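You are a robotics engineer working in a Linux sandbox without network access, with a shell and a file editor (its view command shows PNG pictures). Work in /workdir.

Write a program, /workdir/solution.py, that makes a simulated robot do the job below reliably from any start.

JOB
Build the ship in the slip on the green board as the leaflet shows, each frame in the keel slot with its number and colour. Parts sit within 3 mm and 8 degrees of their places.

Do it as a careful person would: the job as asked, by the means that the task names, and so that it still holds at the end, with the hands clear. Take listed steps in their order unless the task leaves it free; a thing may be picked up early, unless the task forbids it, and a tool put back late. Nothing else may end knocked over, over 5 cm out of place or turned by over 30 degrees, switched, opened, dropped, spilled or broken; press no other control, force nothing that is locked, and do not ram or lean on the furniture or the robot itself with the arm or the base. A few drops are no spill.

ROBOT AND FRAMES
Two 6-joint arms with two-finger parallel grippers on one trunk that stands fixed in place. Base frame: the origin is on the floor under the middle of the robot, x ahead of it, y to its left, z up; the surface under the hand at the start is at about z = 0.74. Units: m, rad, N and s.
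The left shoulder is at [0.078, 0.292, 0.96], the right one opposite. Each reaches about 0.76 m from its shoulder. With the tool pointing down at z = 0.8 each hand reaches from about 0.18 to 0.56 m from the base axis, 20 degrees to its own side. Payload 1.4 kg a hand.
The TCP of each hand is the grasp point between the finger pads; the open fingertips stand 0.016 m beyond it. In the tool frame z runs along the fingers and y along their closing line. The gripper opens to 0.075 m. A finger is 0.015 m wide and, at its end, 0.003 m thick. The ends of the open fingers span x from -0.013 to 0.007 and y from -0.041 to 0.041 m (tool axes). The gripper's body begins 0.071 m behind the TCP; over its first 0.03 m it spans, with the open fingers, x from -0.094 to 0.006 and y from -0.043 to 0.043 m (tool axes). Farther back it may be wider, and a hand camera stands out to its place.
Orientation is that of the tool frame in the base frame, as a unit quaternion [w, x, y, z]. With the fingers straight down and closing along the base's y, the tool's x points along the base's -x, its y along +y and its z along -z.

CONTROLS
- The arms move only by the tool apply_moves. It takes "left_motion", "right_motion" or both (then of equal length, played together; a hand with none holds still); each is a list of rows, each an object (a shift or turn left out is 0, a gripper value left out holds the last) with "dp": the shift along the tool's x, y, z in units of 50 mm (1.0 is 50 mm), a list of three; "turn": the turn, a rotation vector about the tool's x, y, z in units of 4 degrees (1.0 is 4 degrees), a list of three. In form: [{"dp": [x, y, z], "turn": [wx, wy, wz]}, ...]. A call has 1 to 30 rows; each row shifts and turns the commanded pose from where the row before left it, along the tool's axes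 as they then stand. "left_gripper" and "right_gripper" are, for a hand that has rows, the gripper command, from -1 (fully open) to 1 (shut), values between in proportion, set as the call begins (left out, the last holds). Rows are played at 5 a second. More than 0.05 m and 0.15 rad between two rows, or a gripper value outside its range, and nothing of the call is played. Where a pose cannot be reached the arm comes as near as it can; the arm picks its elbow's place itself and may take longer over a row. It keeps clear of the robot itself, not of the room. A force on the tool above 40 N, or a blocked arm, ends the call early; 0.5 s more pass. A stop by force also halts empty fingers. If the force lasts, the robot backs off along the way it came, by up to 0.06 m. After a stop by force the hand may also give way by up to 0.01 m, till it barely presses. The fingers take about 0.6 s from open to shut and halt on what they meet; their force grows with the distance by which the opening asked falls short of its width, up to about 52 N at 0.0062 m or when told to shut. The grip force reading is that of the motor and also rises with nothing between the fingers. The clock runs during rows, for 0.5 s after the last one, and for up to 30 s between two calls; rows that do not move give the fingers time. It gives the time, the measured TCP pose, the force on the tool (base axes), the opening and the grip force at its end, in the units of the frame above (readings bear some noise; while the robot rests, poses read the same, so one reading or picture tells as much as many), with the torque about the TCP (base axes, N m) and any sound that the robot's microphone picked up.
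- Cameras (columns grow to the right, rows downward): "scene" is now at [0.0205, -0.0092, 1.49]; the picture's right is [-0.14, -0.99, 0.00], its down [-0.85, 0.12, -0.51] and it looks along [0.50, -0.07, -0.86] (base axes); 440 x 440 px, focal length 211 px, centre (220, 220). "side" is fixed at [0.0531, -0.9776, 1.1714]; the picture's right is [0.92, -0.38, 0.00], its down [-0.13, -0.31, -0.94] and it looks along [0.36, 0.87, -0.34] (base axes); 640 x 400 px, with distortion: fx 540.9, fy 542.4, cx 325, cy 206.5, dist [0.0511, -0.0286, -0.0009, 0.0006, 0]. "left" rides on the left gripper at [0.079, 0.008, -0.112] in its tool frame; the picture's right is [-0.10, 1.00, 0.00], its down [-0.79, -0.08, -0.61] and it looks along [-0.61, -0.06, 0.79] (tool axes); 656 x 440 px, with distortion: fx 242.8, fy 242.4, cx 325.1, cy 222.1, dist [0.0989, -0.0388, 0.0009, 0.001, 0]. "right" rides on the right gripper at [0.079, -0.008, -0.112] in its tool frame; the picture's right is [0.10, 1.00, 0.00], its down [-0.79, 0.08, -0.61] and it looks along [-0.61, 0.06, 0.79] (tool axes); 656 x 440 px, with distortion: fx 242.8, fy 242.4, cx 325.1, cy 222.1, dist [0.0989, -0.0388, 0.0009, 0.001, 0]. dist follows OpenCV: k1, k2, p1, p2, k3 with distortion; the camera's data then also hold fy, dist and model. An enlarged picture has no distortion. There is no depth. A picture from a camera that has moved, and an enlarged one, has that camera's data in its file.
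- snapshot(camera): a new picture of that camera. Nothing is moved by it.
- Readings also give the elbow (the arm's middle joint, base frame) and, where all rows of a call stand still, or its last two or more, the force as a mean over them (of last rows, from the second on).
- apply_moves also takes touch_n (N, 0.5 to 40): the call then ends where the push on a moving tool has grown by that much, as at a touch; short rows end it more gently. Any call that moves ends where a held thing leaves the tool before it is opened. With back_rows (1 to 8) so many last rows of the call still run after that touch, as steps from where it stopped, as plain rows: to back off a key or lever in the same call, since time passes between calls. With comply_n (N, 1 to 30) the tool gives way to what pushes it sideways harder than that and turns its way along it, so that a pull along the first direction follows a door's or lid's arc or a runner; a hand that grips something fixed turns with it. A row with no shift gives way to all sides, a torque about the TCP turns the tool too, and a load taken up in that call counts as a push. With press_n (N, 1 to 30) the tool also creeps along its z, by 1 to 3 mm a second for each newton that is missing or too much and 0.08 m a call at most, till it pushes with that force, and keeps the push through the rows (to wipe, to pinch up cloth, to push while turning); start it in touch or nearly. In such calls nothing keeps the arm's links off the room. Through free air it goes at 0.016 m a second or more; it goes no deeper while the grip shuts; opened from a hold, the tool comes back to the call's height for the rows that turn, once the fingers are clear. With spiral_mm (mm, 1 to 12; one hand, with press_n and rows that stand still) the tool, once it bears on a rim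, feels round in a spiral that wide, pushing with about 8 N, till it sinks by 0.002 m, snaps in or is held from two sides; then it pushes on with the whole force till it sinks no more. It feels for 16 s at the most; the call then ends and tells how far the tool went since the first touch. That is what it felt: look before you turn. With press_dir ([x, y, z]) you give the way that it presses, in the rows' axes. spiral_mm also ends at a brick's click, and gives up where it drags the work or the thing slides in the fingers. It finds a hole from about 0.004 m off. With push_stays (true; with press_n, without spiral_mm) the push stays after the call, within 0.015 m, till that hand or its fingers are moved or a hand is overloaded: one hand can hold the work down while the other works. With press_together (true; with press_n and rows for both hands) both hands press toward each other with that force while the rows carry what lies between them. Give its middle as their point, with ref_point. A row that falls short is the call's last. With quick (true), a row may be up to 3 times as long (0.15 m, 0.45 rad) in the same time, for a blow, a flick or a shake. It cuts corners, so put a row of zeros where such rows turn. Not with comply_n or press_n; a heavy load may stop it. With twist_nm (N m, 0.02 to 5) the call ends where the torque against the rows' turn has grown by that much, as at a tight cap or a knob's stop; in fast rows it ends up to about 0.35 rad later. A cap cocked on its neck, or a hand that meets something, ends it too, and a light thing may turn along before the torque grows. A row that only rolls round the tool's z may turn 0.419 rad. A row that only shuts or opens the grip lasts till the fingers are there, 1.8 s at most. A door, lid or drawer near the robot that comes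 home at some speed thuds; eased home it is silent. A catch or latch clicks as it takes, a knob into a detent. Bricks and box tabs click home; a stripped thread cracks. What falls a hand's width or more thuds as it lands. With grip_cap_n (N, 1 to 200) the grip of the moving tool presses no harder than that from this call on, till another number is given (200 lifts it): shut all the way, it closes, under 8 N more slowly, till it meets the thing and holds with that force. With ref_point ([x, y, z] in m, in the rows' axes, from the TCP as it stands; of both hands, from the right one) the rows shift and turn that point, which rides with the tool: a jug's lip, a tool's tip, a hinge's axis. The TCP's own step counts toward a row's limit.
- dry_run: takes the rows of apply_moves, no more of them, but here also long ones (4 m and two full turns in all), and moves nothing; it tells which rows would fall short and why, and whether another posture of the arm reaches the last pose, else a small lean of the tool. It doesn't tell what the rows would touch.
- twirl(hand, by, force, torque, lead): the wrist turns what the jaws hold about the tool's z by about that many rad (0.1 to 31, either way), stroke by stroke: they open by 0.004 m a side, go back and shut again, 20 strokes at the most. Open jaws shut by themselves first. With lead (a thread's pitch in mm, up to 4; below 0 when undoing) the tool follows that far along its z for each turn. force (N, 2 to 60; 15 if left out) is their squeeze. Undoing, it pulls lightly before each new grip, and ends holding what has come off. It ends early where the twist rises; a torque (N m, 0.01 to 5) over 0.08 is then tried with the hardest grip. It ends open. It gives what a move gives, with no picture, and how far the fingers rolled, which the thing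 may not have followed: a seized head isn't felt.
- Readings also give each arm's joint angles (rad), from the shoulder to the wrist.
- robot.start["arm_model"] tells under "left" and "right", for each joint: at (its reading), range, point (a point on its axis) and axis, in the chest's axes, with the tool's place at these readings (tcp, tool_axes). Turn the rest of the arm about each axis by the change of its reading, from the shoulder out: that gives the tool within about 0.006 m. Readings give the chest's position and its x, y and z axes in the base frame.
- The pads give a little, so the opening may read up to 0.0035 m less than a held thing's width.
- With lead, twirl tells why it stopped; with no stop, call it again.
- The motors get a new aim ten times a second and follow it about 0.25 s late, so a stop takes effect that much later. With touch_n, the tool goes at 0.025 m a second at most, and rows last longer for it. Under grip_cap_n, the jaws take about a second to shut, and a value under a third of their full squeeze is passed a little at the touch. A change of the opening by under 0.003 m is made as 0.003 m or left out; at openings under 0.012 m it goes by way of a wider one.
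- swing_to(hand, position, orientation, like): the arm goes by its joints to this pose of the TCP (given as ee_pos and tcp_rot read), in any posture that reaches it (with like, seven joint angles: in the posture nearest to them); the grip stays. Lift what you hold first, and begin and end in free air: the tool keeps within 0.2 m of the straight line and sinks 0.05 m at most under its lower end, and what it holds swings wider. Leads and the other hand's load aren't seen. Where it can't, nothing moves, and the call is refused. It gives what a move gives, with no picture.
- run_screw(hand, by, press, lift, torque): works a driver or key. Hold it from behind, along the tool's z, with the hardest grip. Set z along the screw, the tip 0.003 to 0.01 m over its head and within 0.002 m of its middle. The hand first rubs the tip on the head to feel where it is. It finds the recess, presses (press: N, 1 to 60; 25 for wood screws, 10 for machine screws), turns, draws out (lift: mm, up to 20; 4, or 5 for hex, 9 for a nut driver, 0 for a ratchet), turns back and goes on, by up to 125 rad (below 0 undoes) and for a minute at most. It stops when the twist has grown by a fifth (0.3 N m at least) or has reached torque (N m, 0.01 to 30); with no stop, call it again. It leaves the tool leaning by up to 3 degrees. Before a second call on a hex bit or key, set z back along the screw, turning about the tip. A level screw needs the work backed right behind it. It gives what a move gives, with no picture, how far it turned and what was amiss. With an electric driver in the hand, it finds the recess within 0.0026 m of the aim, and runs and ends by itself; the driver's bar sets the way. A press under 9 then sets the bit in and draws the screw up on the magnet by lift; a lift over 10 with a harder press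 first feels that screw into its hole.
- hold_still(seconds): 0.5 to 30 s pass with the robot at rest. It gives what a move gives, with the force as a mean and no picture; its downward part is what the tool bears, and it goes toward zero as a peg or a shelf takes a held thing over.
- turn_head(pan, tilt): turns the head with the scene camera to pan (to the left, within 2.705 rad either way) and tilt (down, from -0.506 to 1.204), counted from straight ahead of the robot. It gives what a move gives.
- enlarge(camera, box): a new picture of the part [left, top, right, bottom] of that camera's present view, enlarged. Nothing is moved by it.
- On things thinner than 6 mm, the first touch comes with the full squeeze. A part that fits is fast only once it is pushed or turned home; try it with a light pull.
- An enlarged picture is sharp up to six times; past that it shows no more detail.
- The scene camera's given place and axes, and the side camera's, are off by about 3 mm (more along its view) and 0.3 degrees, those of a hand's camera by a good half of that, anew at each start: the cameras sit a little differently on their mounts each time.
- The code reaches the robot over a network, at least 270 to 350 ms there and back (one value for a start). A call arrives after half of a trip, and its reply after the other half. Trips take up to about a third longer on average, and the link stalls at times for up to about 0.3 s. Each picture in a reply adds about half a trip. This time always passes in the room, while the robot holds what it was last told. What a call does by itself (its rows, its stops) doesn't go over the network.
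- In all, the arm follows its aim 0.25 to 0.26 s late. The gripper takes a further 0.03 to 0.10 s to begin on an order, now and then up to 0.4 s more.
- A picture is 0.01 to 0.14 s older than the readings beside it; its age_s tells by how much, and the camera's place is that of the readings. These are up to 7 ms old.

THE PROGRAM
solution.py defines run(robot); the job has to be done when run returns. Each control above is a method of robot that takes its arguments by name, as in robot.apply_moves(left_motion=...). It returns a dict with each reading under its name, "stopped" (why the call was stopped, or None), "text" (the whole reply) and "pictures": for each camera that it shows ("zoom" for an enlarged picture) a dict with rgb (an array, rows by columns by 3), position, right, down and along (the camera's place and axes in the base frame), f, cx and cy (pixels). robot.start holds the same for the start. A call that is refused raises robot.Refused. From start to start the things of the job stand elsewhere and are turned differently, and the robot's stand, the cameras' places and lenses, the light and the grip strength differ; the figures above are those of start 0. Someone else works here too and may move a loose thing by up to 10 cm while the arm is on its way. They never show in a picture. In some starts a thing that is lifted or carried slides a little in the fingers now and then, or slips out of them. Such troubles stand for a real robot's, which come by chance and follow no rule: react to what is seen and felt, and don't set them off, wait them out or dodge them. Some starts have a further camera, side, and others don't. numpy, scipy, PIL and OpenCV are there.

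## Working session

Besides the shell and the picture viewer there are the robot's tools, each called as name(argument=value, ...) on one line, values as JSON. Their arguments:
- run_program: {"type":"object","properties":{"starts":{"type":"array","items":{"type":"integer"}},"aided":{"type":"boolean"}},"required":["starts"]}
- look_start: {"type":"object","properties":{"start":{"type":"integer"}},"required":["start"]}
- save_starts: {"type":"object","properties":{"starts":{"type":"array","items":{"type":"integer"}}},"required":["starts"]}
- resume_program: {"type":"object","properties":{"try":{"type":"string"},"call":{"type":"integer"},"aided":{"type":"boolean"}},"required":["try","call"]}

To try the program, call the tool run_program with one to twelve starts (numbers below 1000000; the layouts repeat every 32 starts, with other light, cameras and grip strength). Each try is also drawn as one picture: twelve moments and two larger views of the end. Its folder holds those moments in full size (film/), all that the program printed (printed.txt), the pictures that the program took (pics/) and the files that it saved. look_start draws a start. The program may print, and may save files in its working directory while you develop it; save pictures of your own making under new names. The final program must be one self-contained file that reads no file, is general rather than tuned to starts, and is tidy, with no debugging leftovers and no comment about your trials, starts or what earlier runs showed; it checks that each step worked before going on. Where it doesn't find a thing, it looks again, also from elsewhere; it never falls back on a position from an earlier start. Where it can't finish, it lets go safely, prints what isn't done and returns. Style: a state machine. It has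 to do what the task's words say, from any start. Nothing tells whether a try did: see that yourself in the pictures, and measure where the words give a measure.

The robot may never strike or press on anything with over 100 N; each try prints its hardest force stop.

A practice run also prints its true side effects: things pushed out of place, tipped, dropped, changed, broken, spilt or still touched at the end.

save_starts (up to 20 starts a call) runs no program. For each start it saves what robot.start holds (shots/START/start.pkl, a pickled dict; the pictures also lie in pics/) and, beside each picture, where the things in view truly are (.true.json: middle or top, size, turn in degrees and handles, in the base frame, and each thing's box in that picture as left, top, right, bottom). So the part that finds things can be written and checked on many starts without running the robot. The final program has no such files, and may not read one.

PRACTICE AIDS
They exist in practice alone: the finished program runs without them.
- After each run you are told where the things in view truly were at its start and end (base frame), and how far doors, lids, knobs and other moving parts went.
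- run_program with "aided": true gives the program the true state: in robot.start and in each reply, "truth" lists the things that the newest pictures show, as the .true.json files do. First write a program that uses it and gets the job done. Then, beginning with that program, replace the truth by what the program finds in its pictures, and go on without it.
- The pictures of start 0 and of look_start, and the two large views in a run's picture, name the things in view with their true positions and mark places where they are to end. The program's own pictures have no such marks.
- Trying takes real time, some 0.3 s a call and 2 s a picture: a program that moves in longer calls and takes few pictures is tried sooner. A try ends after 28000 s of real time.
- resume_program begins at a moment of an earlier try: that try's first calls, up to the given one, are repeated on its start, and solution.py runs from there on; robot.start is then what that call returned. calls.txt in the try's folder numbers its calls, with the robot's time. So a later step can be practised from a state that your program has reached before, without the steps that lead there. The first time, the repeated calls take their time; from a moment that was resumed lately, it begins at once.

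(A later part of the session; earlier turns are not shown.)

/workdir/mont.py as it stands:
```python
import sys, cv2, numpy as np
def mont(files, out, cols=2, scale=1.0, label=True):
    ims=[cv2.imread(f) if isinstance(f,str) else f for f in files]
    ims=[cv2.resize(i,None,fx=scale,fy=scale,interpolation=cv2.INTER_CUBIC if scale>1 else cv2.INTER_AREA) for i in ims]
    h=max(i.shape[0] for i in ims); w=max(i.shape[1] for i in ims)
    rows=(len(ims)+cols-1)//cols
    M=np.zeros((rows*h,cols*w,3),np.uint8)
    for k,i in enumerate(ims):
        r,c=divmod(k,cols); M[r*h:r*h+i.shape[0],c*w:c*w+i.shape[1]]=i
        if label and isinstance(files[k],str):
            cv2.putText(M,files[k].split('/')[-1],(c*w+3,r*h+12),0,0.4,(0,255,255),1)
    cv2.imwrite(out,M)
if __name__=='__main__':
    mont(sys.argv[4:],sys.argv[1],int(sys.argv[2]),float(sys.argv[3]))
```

```bash
cd /workdir; awk '/^\[204 /,/^\[299 /' runs/036_start88/log.txt | cut -c1-230 | head -64
```

```text
[204 t=500 real=1131 cpu=238] choose frame 4
   plan frame 5 left cost 3.7 spot [23.  0. 40.] lean 21 to keel [ 0.   0.  15.7]
[204 t=500 real=1131 cpu=238] approach frame 5
   f084 v2 tool[-0.1  0.1  0. ][0.1 0.1 0. ] st 0.76/1329 | frame 5 0.76/103 [ 0.2 -0.3  0.1][ 0. -0.  0.]
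[207 t=504 real=1138 cpu=239] grasp frame 5
   f085 v1 tool[ 0.2 -0.8  0.6][-0.   0.2 -0. ] st 0.86/476 | frame 5 0.66/97 [-0.1  0.1  0. ][-0.  0.  0.]
   f086 v1 tool[ 0.   0.2 -0.1][ 0.1 -0.2  0.1] st 0.87/522 | frame 5 0.49/85 [-0.8  0.6  0.2][ 0.2  1.3 -0.3]
   f087 v1 tool[0. 0. 0.][ 0. -0.  0.] st 0.88/515 | frame 5 0.64/83 [-3.   0.2 -3.8][ 0.1  4.6 -0.3]
[212 t=516 real=1153 cpu=241] carry frame 5
   f088 v2 tool[-0.6  0.4  0.2][0.1 0.2 0.1] st 0.72/2256 | cam 0.45/150 [-0.2  0.1  0. ][ 0.  0. -0.] | keel 0.72/256 [ 0.3  0.2 -0. ][0.  0.3 0. ] | frame 5 0.69/63 [-0.1 -0.  -0.1][-0.1  0.2  0.1]
   f089 v1 tool[ 0.1  0.1 -0.2][ 0. -0.  0.] st 0.71/1012 | cam 0.45/150 [-0.1  0.2  0. ][ 0.  0. -0.] | keel 0.70/258 [0.3 0.1 0.1][0.  0.3 0. ] | frame 5 0.67/61 [-0.1 -0.1 -0.2][-0.1  0.2  0.1]
[215 t=523 real=1167 cpu=243] line_up frame 5
   f090 v1 tool[ 1.  -1.7 -0.5][0.2 0.1 0.2] st 0.67/988 | cam 0.52/151 [0.2 0.1 0. ][ 0.  0. -0.] | keel 0.66/266 [0.3 0.1 0.1][-0.   0.5  0. ] | frame 5 0.67/59 [ 0.  -0.1 -0. ][-0.1 -0.   0. ]
      gate 50 f090 [-3.9 -0.2 48.5] r[ 0.2 -0.1 -0.4] aim [-1.4  0.7] d [ 0.5 -0.5  1. ] F [-0.4  0.   0.2] w 3.8
   f091 v1 tool[ 0.  -0.1 -0. ][ 0.1 -0.1  0.1] st 0.70/1012 | cam 0.49/150 [-0.1  0.1  0. ][0. 0. 0.] | keel 0.68/263 [0.3 0.  0. ][-0.   0.4  0. ] | frame 5 0.71/60 [ 0.  -0.1 -0. ][-0.1 -0.   0. ]
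      gate 50 f091 [-1.7 -0.4 51.4] r[-0.  -0.1  0.1] aim [-1.4  0.7] d [ 0.4  0.7 -1. ] F [-0.9 -0.4  0.5] w 3.8
[219 t=536 real=1188 cpu=245] work_in frame 5
   f092 v1 tool[-0.3  0.1 -0.1][-0.1 -0.  -0.1] st 0.67/905 | cam 0.51/150 [-0.  -0.2  0. ][ 0.  0. -0.] | keel 0.67/254 [ 0.3 -0.1  0. ][-0.   0.4  0. ] | frame 5 0.57/58 [-0.2 -0.   0.1][-0.  0.  0.]
      gate 34 f092 [-1.2  0.7 36.8] r[-0.2 -0.   0. ] aim [-1.4  0.7] d [-0.3  0.  -2.5] F [-0.7 -0.3  1.1] w 3.8
   f093 v1 tool[-0.5  0.2 -0.7][-0.1 -0.   0. ] st 0.68/865 | cam 0.55/155 [-0.1 -0.2  0. ][0. 0. 0.] | keel 0.68/264 [ 0.2 -0.1  0. ][-0.   1.1  0. ] | frame 5 0.58/64 [ 0.  -0.1 -0. ][-0.1  0.1  0.1]
      gate 17 f093 [-0.6  0.4 26.9] r[-0.4 -0.8  0.1] aim [-1.4  0.7] d [-0.7  0.3 -9.1] F [-1.7  0.7  3.8] w 3.8
   f094 v1 tool[ 0.  -0.1  0.2][ 0. -0.  0.] st 0.67/860 | cam 0.55/153 [-0.  -0.2  0. ][0. 0. 0.] | keel 0.70/270 [ 0.1 -0.1 -0. ][-0.   1.3  0. ] | frame 5 0.70/61 [ 0.1 -0.   0. ][0.  0.  0.1]
      gate 17 f094 [-0.4  0.5 26.9] r[-0.3 -1.1 -0.1] aim [-1.4  0.7] d [ -1.8   1.3 -10.3] F [0.2 0.6 4.9] w 3.8
   f095 v1 tool[0.3 0.3 0.1][ 0.1 -0.1 -0.1] st 0.68/862 | cam 0.54/153 [-0.  -0.2  0. ][0. 0. 0.] | keel 0.70/262 [ 0.1 -0.1  0. ][-0.   1.4  0. ] | frame 5 0.59/61 [-0.4 -0.1  0.2][-0.1  0.6  0.2]
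      gate 17 f095 [-1.1  0.4 26.7] r[-0.4 -0.1  0.2] aim [-1.6  0.7] d [ -1.    0.4 -10. ] F [-0.9 -0.4  4.1] w 3.8
   f096 v1 tool[-0.1  0.4  0.4][-0.1  0.  -0.1] st 0.68/869 | cam 0.57/152 [-0.1 -0.2  0. ][0. 0. 0.] | keel 0.70/273 [ 0.2 -0.1  0. ][-0.   1.3  0. ] | frame 5 0.53/62 [-0.4 -0.1  0.2][-0.   0.6  0.1]
      gate 17 f096 [-1.   0.4 26.7] r[-0.5 -0.2 -0.1] aim [-1.6  0.7] d [ -1.7   1.6 -10.1] F [ 0.7 -1.5  4.2] w 3.8
   f097 v1 tool[ 0.   0.1 -0.2][0. 0. 0.] st 0.67/865 | cam 0.54/154 [-0.1  0.   0. ][ 0.  0. -0.] | keel 0.70/267 [ 0.1  0.  -0. ][-0.   1.4  0. ] | frame 5 0.60/61 [-0.5 -0.1  0.3][-0.1  0.8  0.1]
      gate 17 f097 [-0.7  0.4 26.6] r[-0.3 -0.2 -0.1] aim [-2.2  0.7] d [-1.6  0.  -9.3] F [ 1.2 -0.5  3.5] w 3.8
   f098 v1 tool[-0.2  0.   0. ][-0.  -0.1 -0.1] st 0.67/857 | cam 0.55/156 [ 0.  -0.1  0. ][0. 0. 0.] | keel 0.69/269 [ 0.2 -0.1  0. ][-0.   1.3  0. ] | frame 5 0.55/62 [-0.4 -0.1  0.3][-0.   0.8  0.2]
      gate 17 f098 [-0.5  0.3 26.6] r[-0.5 -0.4  0. ] aim [-2.2  0.7] d [-2.8  1.4 -9.7] F [ 0.9 -0.5  4.9] w 3.8
   f099 v1 tool[ 0.1 -0.2 -0.3][-0.1  0.   0. ] st 0.66/850 | cam 0.56/152 [0.1 0.  0. ][ 0.  0. -0.] | keel 0.67/272 [ 0.1  0.  -0. ][-0.   1.5  0. ] | frame 5 0.57/63 [-0.9 -0.2  0.5][-0.1  1.4  0.2]
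      gate 17 f099 [-2.6  0.2 26.5] r[-0.4  0.  -0.1] aim [-3.4  0.7] d [-1.5 -0.3 -9.1] F [ 0.4 -1.5  5.6] w 3.8
   f100 v1 tool[0.  0.2 0. ][-0. -0. -0.] st 0.66/852 | cam 0.56/157 [-0.2 -0.   0. ][0. 0. 0.] | keel 0.68/272 [ 0.2 -0.   0.1][-0.   1.3  0. ] | frame 5 0.64/63 [-0.9 -0.   0.6][-0.   1.4  0.1]
      gate 17 f100 [-2.6  0.4 26.5] r[-0.6 -0.2 -0.2] aim [-3.4  0.7] d [-2.1  1.4 -9.6] F [ 0.2 -0.4  5.1] w 3.8
   f101 v1 tool[ 0.5 -0.6 -0.3][ 0.2 -0.1  0.2] st 0.67/851 | cam 0.54/157 [0.2 0.  0. ][0. 0. 0.] | keel 0.69/268 [0.2 0.  0.1][-0.   1.2  0. ] | frame 5 0.62/62 [-1.  -0.1  0.6][-0.1  1.5  0.2]
      gate 17 f101 [-1.9  0.4 26.4] r[-0.1  0.2 -0.2] aim [-1.6  0.7] d [-0.7 -0.5 -9.4] F [-1.2  0.8  5.3] w 3.8
   f102 v1 tool[0.1 0.1 0.1][-0.   0.  -0.1] st 0.67/848 | cam 0.58/154 [-0.2  0.4  0. ][0. 0. 0.] | keel 0.68/277 [0.2 0.3 0. ][0.  1.6 0. ] | frame 5 0.54/63 [-1.1 -0.2  0.7][-0.2  1.6  0.3]
      gate 17 f102 [-2.6  0.6 26.4] r[-0.1 -0.5  0.1] aim [-3.6  0.7] d [-1.  -0.5 -9.5] F [0.5 0.2 4.8] w 3.8
   f103 v1 tool[ 0.1 -0.4 -0.3][-0. -0.  0.] st 0.66/848 | cam 0.59/157 [-0.   0.2  0. ][ 0.  0. -0.] | keel 0.69/272 [0.1 0.1 0. ][-0.   1.7  0. ] | frame 5 0.60/60 [-1.  -0.2  0.7][-0.2  1.5  0.2]
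      gate 17 f103 [-2.4  0.6 26.4] r[-0.3 -1.  -0.1] aim [-3.6  0.7] d [-2.3  0.6 -9.4] F [-4.2  3.2  4.4] w 3.8
   f104 v1 tool[0.2 0.1 0.3][-0. -0. -0.] st 0.67/854 | cam 0.55/156 [ 0.1 -0.3  0. ][ 0.  0. -0.] | keel 0.71/264 [ 0.1 -0.2 -0. ][-0.   1.8  0. ] | frame 5 0.63/58 [-1.4 -0.1  1. ][-0.1  2.   0.2]
      gate 17 f104 [ 0.3  0.5 26.3] r[-0.1 -0.2 -0.1] aim [-0.3  0.7] d [-1.   0.7 -9.6] F [ 0.3 -1.1  4.8] w 3.8
   f105 v1 tool[0.1 0.1 0. ][-0.  -0.1 -0. ] st 0.67/855 | cam 0.57/157 [-0.2 -0.1  0. ][0. 0. 0.] | keel 0.72/268 [ 0.  -0.1 -0. ][-0.  2.  0.] | frame 5 0.57/58 [ 0.2 -0.1  0.1][-0.1 -0.1  0.2]
      gate 17 f105 [ 0.6  0.4 26.3] r[-0.5 -0.9 -0. ] aim [-0.3  0.7] d [-1.9  1.2 -9.5] F [-0.3 -1.   4.3] w 3.8
   f106 v1 tool[ 0.   0.  -0.1][-0.1  0.   0. ] st 0.67/849 | cam 0.56/156 [-0. -0.  0.][0. 0. 0.] | keel 0.72/270 [ 0.1 -0.   0. ][-0.   1.5  0. ] | frame 5 0.58/58 [-0.2 -0.  -0.1][-0.   0.3  0.1]
      gate 17 f106 [-1.3  0.4 26.1] r[-0.1  0.2 -0.3] aim [-3.1  0.7] d [-1.8  0.2 -9.3] F [ 0.8 -0.9  5. ] w 3.8
   f107 v1 tool[-0.6  0.6  0.1][ 0.1 -0.  -0.1] st 0.66/835 | cam 0.56/158 [-0.1 -0.1  0. ][0. 0. 0.] | keel 0.70/268 [ 0.1 -0.   0. ][0.  1.5 0. ] | frame 5 0.56/60 [-0.1 -0.1  0. ][-0.1  0.2  0. ]
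      gate 17 f107 [-1.1  0.3 26.2] r[-0.8 -0.4 -0.4] aim [-3.1  0.7] d [-2.6  1.8 -9.1] F [ 1.1 -1.4  5.3] w 3.8
   f108 v1 tool[0.1 0.1 0. ][-0. -0. -0.] st 0.67/797 | cam 0.58/155 [-0.1  0.1  0. ][ 0.  0. -0.] | keel 0.70/259 [0.1 0.1 0.1][-0.   1.6  0. ] | frame 5 0.62/59 [-0.4 -0.1  0.2][-0.1  0.6  0.1]
      gate 17 f108 [-4.5  0.3 26. ] r[ 0.   0.  -0.3] aim [-5.5  0.7] d [-1.3  0.3 -9. ] F [ 0.4 -1.4  6. ] w 3.8
   f109 v1 tool[ 0.7 -0.8 -0.2][ 0.1 -0.   0.2] st 0.67/818 | cam 0.58/157 [0.1 0.1 0. ][ 0.  0. -0.] | keel 0.71/268 [0.1 0.1 0.1][-0.   1.8  0. ] | frame 5 0.57/61 [-0.3 -0.1  0.2][-0.1  0.5  0.1]
      gate 17 f109 [-4.2  0.3 26. ] r[-0.4 -0.6 -0.2] aim [-5.5  0.7] d [-3.4  0.6 -9.2] F [ 0.6 -1.8  5.4] w 3.8
   f110 v1 tool[-0.1  0.4 -0.2][ 0.2 -0.1 -0.1] st 0.67/842 | cam 0.54/155 [-0.  -0.2  0. ][0. 0. 0.] | keel 0.72/254 [ 0.1 -0.1  0.1][-0.   1.7  0. ] | frame 5 0.60/57 [-0.8  0.   0.3][0.  0.8 0. ]
      gate 17 f110 [ 0.7  0.4 26.1] r[-0.1  0.  -0.2] aim [0.6 0.7] d [-0.5  0.9 -9. ] F [-1.4  0.6  3.6] w 3.8
   f111 v1 tool[-0.1  1.1  0.4][-0.3  0.1  0. ] st 0.67/847 | cam 0.57/159 [-0.4 -0.1  0. ][ 0.  0. -0.] | keel 0.71/271 [ 0.1 -0.1  0. ][-0.  2.  0.] | frame 5 0.65/53 [-0.2 -0.   0.3][-0.1  0.5  0.1]
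      gate 17 f111 [ 1.3  0.3 26.2] r[-0.5 -1.  -0.1] aim [0.6 0.7] d [-1.   2.5 -9.5] F [ 2.3 -2.1  6.4] w 3.8
   f112 v1 tool[ 0.4 -0.8 -0.4][ 0.  -0.   0.1] st 0.66/843 | cam 0.55/148 [0.2 0.2 0. ][0. 0. 0.] | keel 0.69/272 [0.1 0.1 0. ][-0.   1.5  0. ] | frame 5 0.52/58 [-0.2 -0.   0.4][-0.   0.6  0. ]
      gate 17 f112 [-0.9  0.4 26.2] r[ 0.1  0.1 -0.1] aim [-1.6  0.7] d [-0.9 -0.7 -9.1] F [-0.1 -0.4  4.7] w 3.8
   f113 v1 tool[ 0.  -0.2 -0.1][-0.1 -0.1 -0. ] st 0.66/838 | cam 0.57/158 [ 0. -0.  0.][ 0.  0. -0.] | keel 0.71/268 [ 0.2 -0.   0.1][-0.   1.4  0. ] | frame 5 0.57/59 [-0.4 -0.   0.4][-0.1  0.6  0.1]
      gate 17 f113 [-1.   0.3 26.2] r[-0.3 -0.2 -0.1] aim [-1.6  0.7] d [-2.2  1.3 -9.3] F [ 0.4 -2.   5. ] w 3.8
   f114 v1 tool[ 0.3 -0.2 -0. ][ 0.1  0.1 -0. ] st 0.67/828 | cam 0.59/155 [-0. -0.  0.][0. 0. 0.] | keel 0.72/268 [ 0.2 -0.   0.1][-0.   1.4  0. ] | frame 5 0.60/62 [ 0.2 -0.1  0.4][-0.1  0.6  0.2]
      gate 17 f114 [ 0.2  0.1 26. ] r[-0.5 -0.4 -0.1] aim [-1.4  0.7] d [-1.1 -0.  -9.4] F [ 1.8 -1.4  5.3] w 3.8
   f115 v1 tool[-0.5  0.5  0.1][-0.1 -0.2  0. ] st 0.66/829 | cam 0.58/154 [-0.1 -0.   0. ][0. 0. 0.] | keel 0.69/279 [ 0.2 -0.   0.1][0.  1.4 0. ] | frame 5 0.56/59 [-0.  -0.1  0.5][-0.1  0.7  0.1]
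```

```bash
cd /workdir; awk '/^\[811 /,/^\[944 /' runs/036_start88/log.txt | cut -c1-250 | head -90
```

```text
[811 t=1946 real=4212 cpu=461] choose far cask
   plan near cask left cost 27.0 spot [-0.   5.3 15.4] lean -42 to aft deck [-25. -53.   4.]
[811 t=1946 real=4213 cpu=462] approach near cask
   f380 v2 tool[ 0.7  1.8 -0.7][ 0.1  0.5 -0.5] st 0.56/1465 | cam 0.57/123 [ 0.9 -0.5  0. ][ 0.   0.  -0.2] | near cask 0.48/154 [ 0.5 -0.2  0.5][0.2 0.7 0. ]
[814 t=1951 real=4220 cpu=464] grasp near cask
   f381 v1 tool[ 1.  -0.1  0.3][-0.1  0.  -0. ] st 0.45/527 | cam 0.41/68 [ 1.1 -0.1  0. ][ 0.  0. -0.] | near cask 0.27/114 [0.1 0.  0.7][ 0.1  0.  -0. ]
[817 t=1962 real=4229 cpu=464] seek near cask
[817 t=1962 real=4229 cpu=464] survey near cask
   missing ['near cask 1.19']
[825 t=1969 real=4249 cpu=476] choose near cask
[825 t=1969 real=4249 cpu=476] comb near cask
   f382 v2 tool[ 2.7  2.5 -1.1][ 0.5 -1.1 -0. ] st 0.73/2201 | aft deck 0.59/148 [-0.7  0.3  0.2][ 0.  -2.6  0.3]
   merit 1.76 [334.6   1.  751.8] tilt 85
[829 t=1992 real=4267 cpu=478] choose near cask
   plan near cask left cost 63.0 spot [ 0.   5.3 12. ] lean 50 to board/slip [-130.   240.     7.2]
[829 t=1992 real=4328 cpu=539] approach near cask
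   f383 v2 tool[0.3 0.4 0. ][ 0.1 -0.1 -0.3] st 0.58/1388 | cam 0.53/108 [-0.2  0.   0. ][0.  0.  0.1] | near cask 0.81/160 [ 0.2 -0.1  0.2][-2.  -0.5 -0. ]
[832 t=2027 real=4372 cpu=541] grasp near cask
   f384 v1 tool[ 1.3 -0.8 -0.8][ 0.  -0.1 -0.1] st 0.46/529 | cam 0.34/80 [0.1 0.  0. ][0. 0. 0.] | near cask 0.55/120 [-0.   0.1 -0.7][-0.4 -0.   0. ]
   f385 v1 tool[-0.4 -0.1  0.5][0.1 0.1 0.1] st 0.56/547 | cam 0.55/83 [-0.1 -0.   0. ][0. 0. 0.] | near cask 0.67/106 [-0.3  0.   0. ][-0.3  0.1 -0. ]
   f386 v1 tool[-0.   0.   0.1][ 0. -0.  0.] st 0.56/550 | cam 0.55/81 [-0. -0.  0.][0. 0. 0.] | aft deck 0.00/2 [0. 0. 0.][0. 0. 0.] | near cask 0.67/106 [-0.3  0.   0.1][-0.4  0.1 -0. ]
[837 t=2040 real=4384 cpu=543] carry near cask
   f387 v2 tool[-0.1  0.2  0.1][-0.1 -0.  -0.1] st 0.69/1631 | cam 0.54/55 [-0.3 -0.4  0. ][ 0.  0. -0.] | near cask 0.66/98 [ 0.  -0.   0.1][ 0.  -0.2 -0. ]
   f388 v1 tool[-0.  -0.   0.1][-0.1 -0.   0.1] st 0.70/672 | cam 0.57/57 [0.1 0.  0. ][ 0.  0. -0.] | near cask 0.65/99 [ 0.   0.1 -0.2][ 0.2 -0.2 -0. ]
[840 t=2044 real=4393 cpu=545] line_up near cask
   f389 v1 tool[ 0.3 -0.3  0.1][0.1 0.1 0. ] st 0.69/666 | cam 0.49/45 [-0.1  0.   0. ][ 0.  0. -0.] | near cask 0.70/98 [ 0. -0. -0.][-0.  0.  0.]
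      gate 6 f389 [-0.8  0.   6.4] r[-0.   0.2 -0.3] aim [-0.9  0.4] d [-0.3  0.4 -0.5] F [-0.3  0.2  0.9] w 12.7
[842 t=2052 real=4401 cpu=546] work_in near cask
   f390 v1 tool[-0.2  0.1 -0. ][ 0.  -0.1 -0.1] st 0.69/639 | cam 0.40/43 [-0.1 -0.   0. ][ 0.  0. -0.] | near cask 0.63/102 [-0.  -0.   0.1][0. 0. 0.]
      gate -2 f390 [-0.8 -0.1 -0. ] r[-0.   0.2  0. ] aim [-0.9  0.4] d [-1.5  1.  -1.9] F [0.4 0.5 3.6] w 12.7
[844 t=2056 real=4405 cpu=547] release near cask
[847 t=2062 real=4411 cpu=547] check near cask
   f391 v1 tool[ 0.6  0.9 -0.1][-0.1  0.1  0. ] st 0.75/652 | cam 0.59/67 [ 0.2 -0.   0. ][0. 0. 0.] | near cask 0.61/146 [-0.1  0.1  1.5][ 0.1 -1.8  0. ]
[848 t=2062 real=4412 cpu=547] choose near cask
   plan near cask right cost 18.7 spot [-0.   3.8 11.4] lean -42 to aft deck [-25. -53.   4.]
[849 t=2071 real=4417 cpu=548] approach near cask
   f392 v2 tool[0.  0.  0.2][ 0.1  0.1 -0. ] st 0.79/916 | near cask 0.61/154 [ 0.2 -0.2  0.5][ 0.3  0.2 -0. ]
[853 t=2079 real=4425 cpu=550] grasp near cask
   f393 v1 tool[-0.1  0.9  0.4][-0.2 -0.  -0.1] st 0.82/365 | near cask 0.41/110 [-0.5 -0.   0.5][0.1 1.6 0. ]
   f394 v1 tool[0.5 0.5 0.6][-0.1  0.1 -0. ] st 0.88/422 | near cask 0.44/93 [-0.2  0.8 -0.3][ 2.6  0.5 -0. ]
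   f395 v1 tool[-0. -0.  0.][-0. -0. -0.] st 0.88/428 | near cask 0.47/93 [1.1 1.8 3.7][ 2.5 -3.2  0. ]
[859 t=2094 real=4438 cpu=551] carry near cask
   f396 v2 tool[ 0.  -0.  -0.1][ 0.  0. -0.] st 0.72/2791 | cam 0.57/67 [0.1 0.2 0. ][0. 0. 0.] | keel 0.61/39 [ 0.4 -0.   0. ][ 0.   2.2 -0. ] | aft deck 0.66/270 [-0.4  0.4  0.2][0.1 0.  0.2] | near cask 0.81/105 [ 0.1  0.5 -0.8][ 2.4 -0.2  0. ]
   f397 v1 tool[-0.5  0.2 -0.4][0.  0.3 0.1] st 0.70/780 | cam 0.61/68 [-0.2  0.   0. ][0. 0. 0.] | keel 0.53/40 [0.2 0.  0. ][0.  2.2 0. ] | aft deck 0.67/264 [-0.4  0.4  0.3][ 0.  -0.2  0.1] | near cask 0.83/104 [ 0.1  0.4 -1.1][ 2.5 -0.2 -0. ]
[862 t=2103 real=4452 cpu=555] line_up near cask
   f398 v1 tool[-0.2  0.1  0. ][ 0.   0.2 -0. ] st 0.70/812 | cam 0.64/50 [-0.   0.1  0. ][0.  0.  0.1] | keel 0.53/39 [ 0.2  0.1 -0. ][ 0.   1.9 -0. ] | aft deck 0.67/268 [-0.4  0.4  0.2][0.  0.  0.1] | near cask 0.85/89 [ 0.  -0.1 -0.1][-0.2  0.   
      gate 8.5 f398 [-0.6 -1.1  9. ] r[-0.2 -0.2  0.1] aim [-0.7 -0.7] d [ 0.1  0.2 -0.5] F [0.1 1.3 0.3] w 12.4
[864 t=2112 real=4462 cpu=556] work_in near cask
   f399 v1 tool[ 0.1  0.2 -0.4][0.1 0.2 0.1] st 0.72/733 | cam 0.64/50 [ 0.  -0.1  0. ][0. 0. 0.] | keel 0.61/44 [ 0.2 -0.1  0. ][-0.   1.2 -0. ] | aft deck 0.69/259 [-0.2  0.3  0.5][-0.  -0.5  0.2] | near cask 0.78/91 [ 0.  -0.1 -0. ][-0.1  0.1  0. 
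      gate 0 f399 [ 0.2 -0.5  3.4] r[ 0.8  0.2 -0.1] aim [-0.7 -0.7] d [-0.5  0.2 -2.7] F [-1.1 -1.   1.6] w 12.4
   f400 v1 tool[-0.3  0.2  0.5][ 0.   0.1 -0.1] st 0.73/740 | cam 0.65/57 [-0.1  0.   0. ][ 0.  0. -0.] | keel 0.70/42 [0.3 0.  0.1][-0.  1. -0.] | aft deck 0.68/255 [-0.1  0.2  0.2][-0.  -0.7  0.3] | near cask 0.74/89 [-0.  0. -0.][0.2 0.1 0. ]
      gate 0 f400 [ 0.3 -0.5  3.2] r[-0.   0.   0.2] aim [-0.7 -0.7] d [-2.4 -1.6 -4.9] F [0.5 4.2 1.4] w 12.4
   f401 v1 tool[0.5 0.6 0.2][-0.   0.1  0. ] st 0.72/748 | cam 0.66/52 [-0.   0.1  0. ][0. 0. 0.] | keel 0.76/41 [0.3 0.1 0.1][-0.   0.6 -0. ] | aft deck 0.69/261 [-0.1 -0.3  0.2][-0.1 -0.7  0.4] | near cask 0.76/96 [ 0.  -0.  -0.1][0.1 0.  0. ]
      gate 0 f401 [ 0.3 -0.5  3.2] r[ 0.3  0.2 -0.1] aim [-0.9 -0.4] d [-0.5 -0.4 -2.8] F [-0.2 -1.2  1.7] w 12.4
   f402 v1 tool[-0.3  0.1 -0.3][-0.1  0.  -0. ] st 0.70/744 | cam 0.64/57 [-0.1 -0.   0. ][ 0.  0. -0.] | keel 0.65/42 [ 0.4 -0.   0.1][ 0.   0.1 -0. ] | aft deck 0.67/257 [-0.1 -0.3  0.2][-0.  -0.9  0.3] | near cask 0.78/93 [ 0.  -0.1  0. ][0. 0. 0.
      gate 0 f402 [ 0.4 -0.5  3.3] r[-0.2  0.1  0.2] aim [-0.9 -0.4] d [-2.4 -1.1 -4.7] F [0.2 1.6 1.3] w 12.4
   f403 v1 tool[ 0.2 -0.4  0. ][ 0.1 -0.1 -0. ] st 0.70/760 | cam 0.62/55 [0.  0.1 0. ][0. 0. 0.] | keel 0.68/43 [ 0.4  0.  -0. ][-0.  -0.2 -0. ] | aft deck 0.68/262 [-0.1 -0.3  0.2][-0.  -1.   0.3] | near cask 0.74/95 [ 0.1 -0.1 -0.1][0. 0. 0.]
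      gate 0 f403 [0.7 0.2 3.4] r[ 0.3 -0.2  0.1] aim [-1.  -0.3] d [-0.8 -0.2 -2.9] F [-1.4 -0.5  2.1] w 12.4
   f404 v1 tool[0.3 0.1 0.3][-0.1 -0.1 -0. ] st 0.70/754 | cam 0.62/55 [-0.1  0.   0. ][ 0.  0. -0.] | keel 0.69/43 [0.4 0.  0. ][-0.  -0.5 -0. ] | aft deck 0.69/259 [-0.1 -0.3  0.2][-0.1 -1.1  0.4] | near cask 0.74/96 [ 0.1 -0.1 -0.1][0.1 0.  0. ]
      gate 0 f404 [0.6 0.1 3.3] r[ 0.4 -0.3 -0.1] aim [-1.  -0.3] d [-2.3 -2.  -4.8] F [0.2 0.1 2.2] w 12.4
   f405 v1 tool[-0.3 -0.3 -0. ][-0.  -0.1 -0.1] st 0.71/738 | cam 0.56/53 [-0.   0.1  0. ][ 0.  0. -0.] | keel 0.73/41 [ 0.4  0.1 -0. ][-0.  -1.2 -0. ] | aft deck 0.66/258 [-0.1 -0.3  0.2][-0.  -1.3  0.4] | near cask 0.82/96 [ 0.1 -0.1 -0.1][0.1 0.1 
      gate 0 f405 [ 0.4 -0.5  3.3] r[ 1.   0.5 -0. ] aim [-1.2 -0.5] d [-0.7  0.2 -3.2] F [0.  0.1 2.1] w 12.4
   f406 v1 tool[ 0.4 -0.   0.1][-0.1 -0.2  0. ] st 0.70/758 | cam 0.51/62 [-0.1 -0.   0. ][0. 0. 0.] | keel 0.71/41 [ 0.5 -0.  -0. ][-0.  -0.6  0. ] | aft deck 0.69/263 [-0.1 -0.3  0.1][-0.  -1.4  0.4] | near cask 0.74/97 [ 0.1 -0.  -0.1][ 0.1  0.  -
      gate 0 f406 [ 0.4 -0.4  3.5] r[-0.8 -0.7  0.1] aim [-1.2 -0.5] d [-3.2 -1.3 -5. ] F [-1.1  1.4  1.5] w 12.4
   f407 v1 tool[-0.1 -0.5 -0.4][ 0.  -0.1 -0.1] st 0.70/742 | cam 0.56/57 [0. 0. 0.][ 0.   0.  -0.1] | keel 0.69/41 [ 0.4  0.  -0. ][ 0.  -1.4 -0. ] | aft deck 0.67/259 [-0.  -0.3  0.2][-0.  -1.6  0.4] | near cask 0.80/101 [ 0.1 -0.1 -0.1][0.1 0.1 0.
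      gate 0 f407 [ 0.5 -0.3  3.4] r[0.7 0.3 0.2] aim [-1.3 -0.3] d [-0.6  0.5 -2.8] F [-0.7 -0.8  1.9] w 12.4
   f408 v1 tool[ 0.2 -0.1  0.1][-0.1  0.   0. ] st 0.71/757 | cam 0.63/64 [-0.   0.1  0. ][0. 0. 0.] | keel 0.68/42 [ 0.5  0.  -0. ][ 0.  -1.2 -0. ] | aft deck 0.69/260 [-0.  -0.4  0.1][-0.  -1.6  0.4] | near cask 0.78/94 [ 0.1 -0.1 -0.1][-0.   0.1 -
      gate 0 f408 [ 0.6 -0.3  3.5] r[-0.6 -0.1  0.1] aim [-1.3 -0.3] d [-3.1 -1.5 -5.1] F [-0.6  0.4  2.4] w 12.2
   f409 v1 tool[0.2 0.1 0.2][ 0.   0.  -0.1] st 0.71/756 | cam 0.63/64 [0. 0. 0.][ 0.  0. -0.] | keel 0.70/41 [ 0.6 -0.   0. ][-0. -0. -0.] | aft deck 0.69/253 [-0.2 -0.3  0.1][-0.  -1.7  0.5] | near cask 0.82/99 [ 0.  -0.1 -0. ][0.1 0.3 0. ]
      gate 0 f409 [-1.3 -0.9  5.4] r[-1.2 -0.5 -0.1] aim [-1.3 -0.2] d [-0.9  0.4 -5.8] F [-1.1  0.4  2. ] w 12.2
   f410 v1 tool[-0.5  0.  -0.2][-0.  -0.1  0.1] st 0.71/738 | cam 0.61/62 [0.1 0.  0. ][0. 0. 0.] | keel 0.69/42 [0.4 0.  0. ][-0.   0.1  0. ] | aft deck 0.70/257 [-0.1 -0.4  0. ][-0.  -1.5  0.4] | near cask 0.77/94 [ 0.1 -0.1 -0. ][ 0.1  0.1 -0. ]
      gate 0 f410 [ 0.6 -0.4  3.8] r[-0.6 -0.6  0.1] aim [ 0.1 -0.5] d [-0.7  0.2 -4. ] F [-0.1  0.5  2.3] w 12.2
   f411 v1 tool[ 0.3  0.  -0. ][ 0.1  0.  -0. ] st 0.70/775 | cam 0.60/61 [ 0. -0.  0.][ 0.  0. -0.] | keel 0.70/41 [ 0.5 -0.  -0. ][-0.   0.1  0. ] | aft deck 0.69/257 [-0.1 -0.4  0.1][-0.  -1.5  0.4] | near cask 0.77/100 [ 0.1 -0.1  0. ][0.1 0.1 0.
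      gate 0 f411 [ 0.6 -0.4  3.8] r[-0.7 -0.6  0.2] aim [ 0.1 -0.5] d [-1.6 -1.3 -4.7] F [-0.8  0.4  2.1] w 12.2
   f412 v1 tool[0.4 0.2 0.5][-0.   0.   0.1] st 0.72/756 | cam 0.65/60 [0.1 0.  0. ][0. 0. 0.] | keel 0.66/45 [ 0.5  0.  -0. ][-0.   0.2  0. ] | aft deck 0.69/256 [-0.1 -0.3  0.1][-0.  -1.5  0.4] | near cask 0.74/98 [ 0.2 -0.  -0. ][0.4 0.1 0. ]
      gate 0 f412 [0.7 0.2 3.7] r[-0.1 -0.2 -0.1] aim [0.1 0.3] d [-0.1 -0.4 -3.7] F [-2.5 -2.7  3. ] w 12.2
   f413 v1 tool[-0.2  0.  -0.1][-0. -0.  0.] st 0.72/770 | cam 0.62/63 [ 0.1 -0.1  0. ][0. 0. 0.] | keel 0.67/43 [ 0.5 -0.1  0. ][-0.   0.5 -0. ] | aft deck 0.71/267 [-0.1 -0.4  0.1][-0.  -1.4  0.4] | near cask 0.77/94 [ 0.1 -0.1 -0.1][0.2 0.2 0. ]
      gate 0 f413 [0.8 0.1 3.7] r[-0.8 -0.5  0. ] aim [0.1 0.3] d [-2.5 -0.8 -5.2] F [-1.2  0.8  2.6] w 12.2
   f414 v1 tool[-0.1  0.1 -0. ][ 0.  -0.1 -0. ] st 0.70/753 | cam 0.57/59 [-0. -0.  0.][ 0.  0. -0.] | keel 0.70/41 [ 0.4 -0.  -0. ][-0.  -0.2  0. ] | aft deck 0.68/256 [-0.1 -0.4  0. ][-0.  -1.5  0.4] | near cask 0.78/99 [ 0.1 -0.1 -0.2][0.3 0.2 0. 
      gate 0 f414 [ 0.5 -0.3  3.6] r[ 0.6  0.1 -0. ] aim [-1.2  0. ] d [-0.9  0.3 -3.3] F [-1.3 -1.1  2.1] w 12.4
   f415 v1 tool[0.2 0.  0.1][ 0. -0.  0.] st 0.71/769 | cam 0.61/63 [-0.1 -0.   0. ][ 0.  0. -0.] | keel 0.70/41 [ 0.4 -0.  -0. ][-0.  -0.1 -0. ] | aft deck 0.70/257 [-0.  -0.4  0.2][-0.  -1.7  0.4] | near cask 0.77/97 [ 0.2 -0.1 -0. ][0.3 0.2 0. ]
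      gate 0 f415 [ 0.6 -0.3  3.7] r[-0.3 -0.4  0.2] aim [-1.2  0. ] d [-3.  -0.9 -5. ] F [0.3 1.4 2.3] w 12.4
   f416 v1 tool[-0.2 -0.1 -0.2][ 0.  -0.  -0.1] st 0.70/774 | cam 0.61/62 [ 0.1 -0.   0. ][ 0.  0. -0.] | keel 0.65/42 [ 0.5 -0.  -0. ][ 0.   0.3 -0. ] | aft deck 0.69/261 [-0.1 -0.4  0.1][-0.  -1.8  0.5] | near cask 0.84/89 [ 0.1 -0.  -0. ][0.5 0.4 
      gate 0 f416 [-0.3 -1.5  5.4] r[-0.3  0.4 -0. ] aim [-0.4 -0.6] d [-0.8  1.  -5.4] F [-2.4 -0.6  2.7] w 12.4
   f417 v1 tool[ 0.2 -0.1 -0.1][-0.1  0.  -0. ] st 0.70/770 | cam 0.59/64 [-0. -0.  0.][0. 0. 0.] | keel 0.69/43 [ 0.5 -0.  -0. ][ 0.   0.3 -0. ] | aft deck 0.69/259 [-0.1 -0.4  0.2][-0.  -1.7  0.4] | near cask 0.75/103 [ 0.2 -0.  -0. ][0.4 0.4 0. ]
      gate 0 f417 [ 0.4 -0.4  3.8] r[-0.4 -0.4  0.1] aim [-0.7 -0.2] d [-0.7  0.4 -3.7] F [-1.6 -1.2  3.4] w 12.4
   f418 v1 tool[-0.3 -0.   0. ][-0.1 -0.1  0. ] st 0.71/764 | cam 0.63/63 [0. 0. 0.][0. 0. 0.] | keel 0.67/43 [0.5 0.  0. ][-0.  -0.4 -0. ] | aft deck 0.70/259 [-0.  -0.4  0.2][-0.  -1.7  0.4] | near cask 0.80/95 [ 0.2 -0.1 -0.1][0.4 0.5 0. ]
      gate 0 f418 [ 0.6 -0.3  3.6] r[-0.1  0.   0.2] aim [-0.7 -0.2] d [-1.9 -1.1 -4.7] F [-0.5  1.3  1.5] w 12.2
   f419 v1 tool[0.2 0.1 0.1][ 0.   0.1 -0. ] st 0.71/775 | cam 0.57/67 [-0.  0.  0.][ 0.  0. -0.] | keel 0.70/41 [ 0.6  0.  -0. ][-0.   0.3 -0. ] | aft deck 0.70/266 [-0.1 -0.4  0.1][-0.  -1.7  0.5] | near cask 0.84/93 [ 0.2 -0.   0. ][0.6 0.6 0. ]
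      gate 0 f419 [-0.7 -2.4  5.5] r[-1.1 -0.2  0. ] aim [-1.1 -1.2] d [-0.8  0.8 -5.4] F [-1.6 -1.2  3. ] w 12.2
```

```bash
cd /workdir/runs/036_start88; python3 ../../mont.py ../../v/a.png 3 0.62 f085.jpg f086.jpg f087.jpg f091.jpg f095.jpg f111.jpg; python3 -c "
import cv2; print(cv2.imread('f085.jpg').shape)"
```

```text
(444, 656, 3)
```

View /workdir/v/a.png

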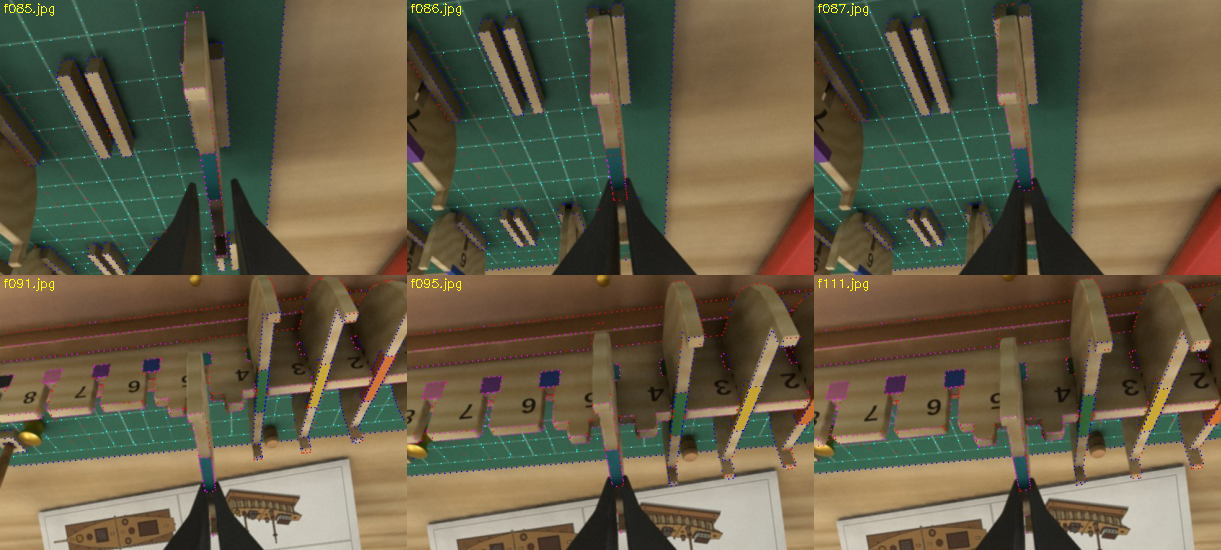

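```bash
cd /workdir; awk '/^\[376 .*choose/,/approach fore deck/' runs/036_start95/log.txt | grep -v '^   f[0-9]' | cut -c1-210 | head -90
```

```text
[376 t=847 real=1555 cpu=138] choose frame 9
   plan aft deck right cost 5.0 spot [  0.  -39.   16.5] lean 21 to keel [ 0.  79.  61.8]
[376 t=847 real=1556 cpu=139] approach aft deck
[379 t=852 real=1564 cpu=140] grasp aft deck
[385 t=864 real=1584 cpu=142] carry aft deck
[390 t=875 real=1618 cpu=147] line_up aft deck
      gate 12.5 f172 [-2.   2.1 13.2][-1.8  2.4 21.5] r[-4.  -0.2  0.1] aim [-0.9 -0.5 -0.9 -0.5] d [-0.2 -0.5 -0.4] F [ 0.2 -0.3  0. ] w 13.1
      gate 12.5 f173 [-1.1  0.5 12.2][-1.   0.8 20.8] r[-4.1 -0.1  0. ] aim [-0.9 -0.5 -0.9 -0.5] d [ 0.2 -0.5  0.3] F [ 0.1 -0.1 -0.3] w 13.1
      gate 12.5 f174 [-2.  -0.7  9.7][-2.7 -0.4 18.1] r[-4.  -0.1 -0.3] aim [-0.9 -0.5 -0.9 -0.5] d [ 0.8 -0.   1.8] F [1.3 1.1 0.7] w 13.1
      gate 12.5 f175 [-0.6 -0.1 13.6][-0.7  0.1 21.2] r[-3.6  0.5 -0.1] aim [-0.9 -0.5 -0.9 -0.5] d [ 0.5 -0.2 -0.5] F [0.5 1.1 0.1] w 13.1
[402 t=906 real=1692 cpu=153] work_in aft deck
      gate 3.5 f176 [ 0.2 -0.5  9.4][-2.  -0.3 14.6] r[-2.5  0.1 -1. ] aim [-0.9 -0.5 -0.9 -0.5] d [ 0.  -0.4 -2.5] F [0.8 0.1 2. ] w 13.0
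      gate 3.5 f177 [-0.6  0.1  5.1][ 0.4  0.4 13.8] r[-4.2  0.8  0.4] aim [-1.  -0.3 -0.1 -0.4] d [-0.1  0.2 -1.6] F [ 0.2 -0.7  0.5] w 13.0
      gate 1.5 f178 [-0.4  0.2  6.4][-0.   0.2  9.5] r[-1.5 -0.8  0.2] aim [-1.  -0.3 -0.1 -0.4] d [-1.4 -0.8 -5.4] F [-0.2  2.   3. ] w 13.0
      gate 1.5 f179 [-1.1  0.1  7.8][-0.2  0.2  9.5] r[-0.8 -0.9  0.4] aim [-1.  -0.3 -0.1 -0.4] d [-1.7 -1.4 -6.3] F [1.1 1.1 3.4] w 13.0
      gate 3.5 f180 [3.2 0.8 9.4][ 2.   0.9 13.5] r[-2.  -0.2 -0.6] aim [-0.5 -0.4 -0.2 -0.5] d [-2.  -0.5 -2.6] F [-3.6 -3.1  0.1] w 13.0
      gate 3.5 f181 [-0.8 -0.2  4. ][-0.2  0.1 12.6] r[-4.1  1.   0.2] aim [-1.9 -0.8 -1.2 -0.8] d [-0.  -0.2 -0.4] F [-0.3 -0.6 -0.4] w 13.0
      gate 1.5 f182 [-0.8  0.2  7.6][-0.   0.3  9.5] r[-0.9 -1.6  0.4] aim [-1.9 -0.8 -1.2 -0.8] d [-3.  -1.4 -5.9] F [1.1 1.1 4.1] w 13.0
      gate 1.5 f183 [-0.4  0.   8. ][0.1 0.  9.4] r[-0.6 -1.2  0.3] aim [-1.9 -0.8 -1.2 -0.8] d [-2.2 -1.3 -6.4] F [-1.4 -1.   1.7] w 13.0
      gate 3.5 f184 [0.6 0.1 9.3][ 0.3  0.2 15.3] r[-2.9  1.  -0.2] aim [-1.4 -0.7 -1.2 -0.8] d [-1.1 -0.6 -3.8] F [1.3 2.3 1.7] w 13.0
      gate 3.5 f185 [0.4 0.1 9.2][-0.4  0.2 10.4] r[-0.6  1.3 -0.4] aim [-1.4 -0.7 -1.2 -0.8] d [-1.7 -1.5 -0.1] F [-0.4  0.2  0.6] w 13.0
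      gate 3.5 f186 [-2.5  0.9  9.5][-2.   1.1 16.5] r[-3.3 -0.9  0.3] aim [-1.4 -0.7 -0.9 -0.7] d [-1.6 -0.1 -4. ] F [ 0.6 -0.6  2.7] w 13.0
      gate 3.5 f187 [ 0.1 -0.3  9.5][ 0.3 -0.2 14.8] r[-2.5  1.   0.1] aim [-0.2 -1.  -0.1 -1.1] d [-0.2  0.  -3.3] F [0.4 0.4 1.6] w 13.0
      gate 3.5 f188 [ 0.  -0.3  9.5][-0.4 -0.2 12.7] r[-1.5  0.4 -0.2] aim [-0.2 -1.  -0.1 -1.1] d [-1.8 -1.5 -1.8] F [-0.1  0.4  0.6] w 13.0
      gate 3.5 f189 [-0.9  0.4  5.5][ 0.1  0.8 14.1] r[-4.1  1.   0.4] aim [-0.8 -0.7 -0.6 -0.8] d [-0.3 -0.6 -1.4] F [0.2 0.  0. ] w 13.0
      gate 1.5 f190 [-0.8  0.1  7.8][0.3 0.1 9.8] r[-0.9 -1.   0.5] aim [-0.8 -0.7 -0.6 -0.8] d [-1.6 -0.2 -6.1] F [0.6 1.5 3.4] w 13.0
      gate 3.5 f191 [2.2 0.8 9.9][ 0.9  0.9 15. ] r[-2.5 -0.3 -0.6] aim [-0.4 -0.7 -0.7 -0.8] d [-1.8 -1.  -3.6] F [2.2 1.6 1.9] w 13.0
      gate 3.5 f192 [ 0.6 -0.8  9.8][ 0.7 -0.6 17.1] r[-3.5  1.6  0. ] aim [-1.4 -1.  -1.1 -1.1] d [-0.5  0.  -4.8] F [0.2 0.6 1.9] w 13.0
      gate 3.5 f193 [ 0.6 -0.6  9.7][-0.1 -0.6 10.6] r[-0.4  2.2 -0.3] aim [-1.4 -1.  -1.1 -1.1] d [-2.2 -1.   0.2] F [1.7 0.6 1. ] w 13.0
      gate 3.5 f194 [-3.5  0.5  9.7][-3.2  0.7 15.8] r[-2.9 -0.3  0.1] aim [-1.5 -0.6 -1.  -0.6] d [-0.5  0.7 -4.4] F [-2.9 -3.5  1.3] w 13.0
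      gate 3.5 f195 [1.2 1.  9.8][ 1.3  1.1 15.1] r[-2.5 -0.   0. ] aim [-0.  -0.9  0.3 -1. ] d [-1.1 -2.  -3.1] F [-2.9 -2.8  1.7] w 13.0
      gate 3.5 f196 [-0.   0.6  9.8][ 0.3  0.8 16.6] r[-3.2  1.3  0.1] aim [-0.6 -1.1 -0.4 -1.2] d [-0.4 -0.9 -4.9] F [0.1 0.1 2.2] w 13.0
      gate 3.5 f197 [-0.1  0.8  9.6][-1.1  0.8 10. ] r[-0.2  0.8 -0.5] aim [-0.6 -1.1 -0.4 -1.2] d [-2.1 -2.4  0.4] F [1.6 1.8 0.7] w 13.0
      gate 3.5 f198 [4.  4.4 9.6][ 4.8  4.5 14.8] r[-2.5 -0.2  0.4] aim [-0.7 -1.5 -0.1 -1.6] d [-2.8 -2.7 -3.6] F [0.2 1.3 1.9] w 13.0
      gate 3.5 f199 [0.4 1.7 9.5][-0.1  1.8 14.8] r[-2.5 -0.1 -0.2] aim [-3.4 -2.6 -3.4 -2.6] d [-2.6 -3.3 -3.5] F [-0.1 -0.5  1.8] w 13.0
      gate 3.5 f200 [-2.   1.1  9.5][-1.2  1.3 15.2] r[-2.7 -0.1  0.4] aim [-4.  -1.5 -3.8 -1.5] d [-2.8 -2.2 -3.2] F [ 0.5 -0.1  1.9] w 13.0
      gate 3.5 f201 [-2.1  1.1  9.5][-1.   1.3 15. ] r[-2.6  0.1  0.5] aim [-4.  -1.5 -3.8 -1.5] d [-3.5 -1.3 -4.1] F [-0.2 -0.3  2.2] w 13.0
      gate 3.5 f202 [3.  4.8 9.4][ 4.2  4.8 12. ] r[-1.2 -0.6  0.5] aim [-2.2 -1.9 -2.5 -1.9] d [-3.1 -1.  -2.5] F [-2.4 -3.8  1.5] w 13.0
      gate 3.5 f203 [6.8 6.  9.4][ 8.7  6.  11.2] r[-0.8 -0.9  0.9] aim [-1.7 -3.  -1.7 -3. ] d [-3.5 -2.1 -4. ] F [2.3 2.4 1.6] w 13.0
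   EXC Trouble('the aft deck does not go in')
[486 t=1096 real=2211 cpu=193] recover aft deck
[487 t=1101 real=2221 cpu=193] carry aft deck
   EXC Trouble('the right arm cannot reach that far')
[487 t=1101 real=2221 cpu=193] recover aft deck
[488 t=1104 real=2226 cpu=193] set_down aft deck
[488 t=1104 real=2230 cpu=195] carry aft deck
[492 t=1112 real=2250 cpu=197] line_up aft deck
      gate 6 f206 [-1.5  1.2  4.8][-1.3  1.2  4.6] r[0.1 0.3 0.1] aim [-0.8  0.6 -0.8  0.6] d [ 0.5 -0.1  0.7] F [0.3 0.5 1.4] w 13.0
[495 t=1120 real=2263 cpu=198] work_in aft deck
      gate -2 f207 [-0.9  0.7  0. ][-0.9  0.7  0. ] r[-0.   0.1  0. ] aim [-0.8  0.6 -0.8  0.6] d [-1.5  0.6 -1.7] F [-0.8  1.4  3.5] w 13.0
[498 t=1124 real=2271 cpu=199] release aft deck
[501 t=1131 real=2279 cpu=199] check aft deck
[502 t=1131 real=2280 cpu=199] choose aft deck
   plan aft deck right cost 1.9 spot [  0.  -39.   16.5] lean 7 to keel [ 0.  79.  61.8]
[502 t=1131 real=2281 cpu=200] approach aft deck
[505 t=1139 real=2292 cpu=202] grasp aft deck
[511 t=1151 real=2312 cpu=204] carry aft deck
[515 t=1159 real=2337 cpu=209] line_up aft deck
      gate 12.5 f215 [-1.5  0.6 14.8][-1.5  0.3 22.7] r[ 3.8  0.1 -0. ] aim [-0.9 -0.5 -0.9 -0.5] d [-0.1 -0.  -1.4] F [0.4 0.7 0.2] w 13.0
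      gate 12.5 f216 [-0.8 -0.2 12.2][-0.6 -0.4 20. ] r[ 3.7 -0.1 -0.1] aim [-0.9 -0.5 -0.9 -0.5] d [-0.1 -0.2  0.2] F [1.5 0.3 0.2] w 13.0
[521 t=1177 real=2373 cpu=213] work_in aft deck
      gate 3.5 f217 [ 0.3 -0.6  9.7][ 2.1 -0.8 17. ] r[ 3.5  0.2 -0.9] aim [-0.9 -0.5 -0.9 -0.5] d [-1.7 -0.2 -5.2] F [0.5 2.  3.7] w 13.0
      gate 3.5 f218 [-1.1 -0.6  9.6][-1.7 -0.9 17.7] r[ 3.9 -2.1  0.2] aim [-1.  -0.3 -1.7 -0.2] d [-1.6 -0.2 -5.6] F [0.2 0.5 4.9] w 13.0
      gate 3.5 f219 [-0.4 -0.   2.6][-0.6 -0.3 11.2] r[4.1 0.1 0.1] aim [-0.5 -0.1 -0.8  0.1] d [-0.5  0.2  0.2] F [0.7 0.6 0. ] w 13.0
      gate 1.5 f220 [-0.2  0.   4. ][-0.  -0.1  9.9] r[ 2.8 -0.6 -0.1] aim [-0.5 -0.1 -0.8  0.1] d [ 0.1 -0.6 -2.9] F [-3.6 -2.6  0.7] w 12.9
      gate 1.5 f221 [-0.8  0.2  3.1][ 0.  -0.   9.9] r[ 3.2 -0.6 -0.4] aim [-0.5 -0.1 -0.8  0.1] d [-1.3 -0.5 -2.9] F [-1.9 -0.7  0.3] w 12.9
      gate 1.5 f222 [-0.4 -0.2  0.8][-0.9 -0.2  3.9] r[ 1.5 -0.   0.2] aim [-0.3 -0.3 -0.8 -0.1] d [-0.5  0.3  0.1] F [-0.8 -0.8  0.6] w 12.9
      gate -2 f223 [-0.5 -0.2  0.6][-1.2 -0.2  1.9] r[ 0.6 -0.2  0.3] aim [-0.3 -0.3 -0.8 -0.1] d [-0.6 -0.2 -2.7] F [-1.6 -1.   1.2] w 12.9
[542 t=1220 real=2504 cpu=225] release aft deck
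[545 t=1228 real=2518 cpu=225] check aft deck
[546 t=1228 real=2520 cpu=226] choose aft deck
   plan fore deck right cost 1.9 spot [ 0.  -7.  16.5] lean 7 to keel [  0.  -75.   61.8]
[546 t=1228 real=2521 cpu=226] approach fore deck
```

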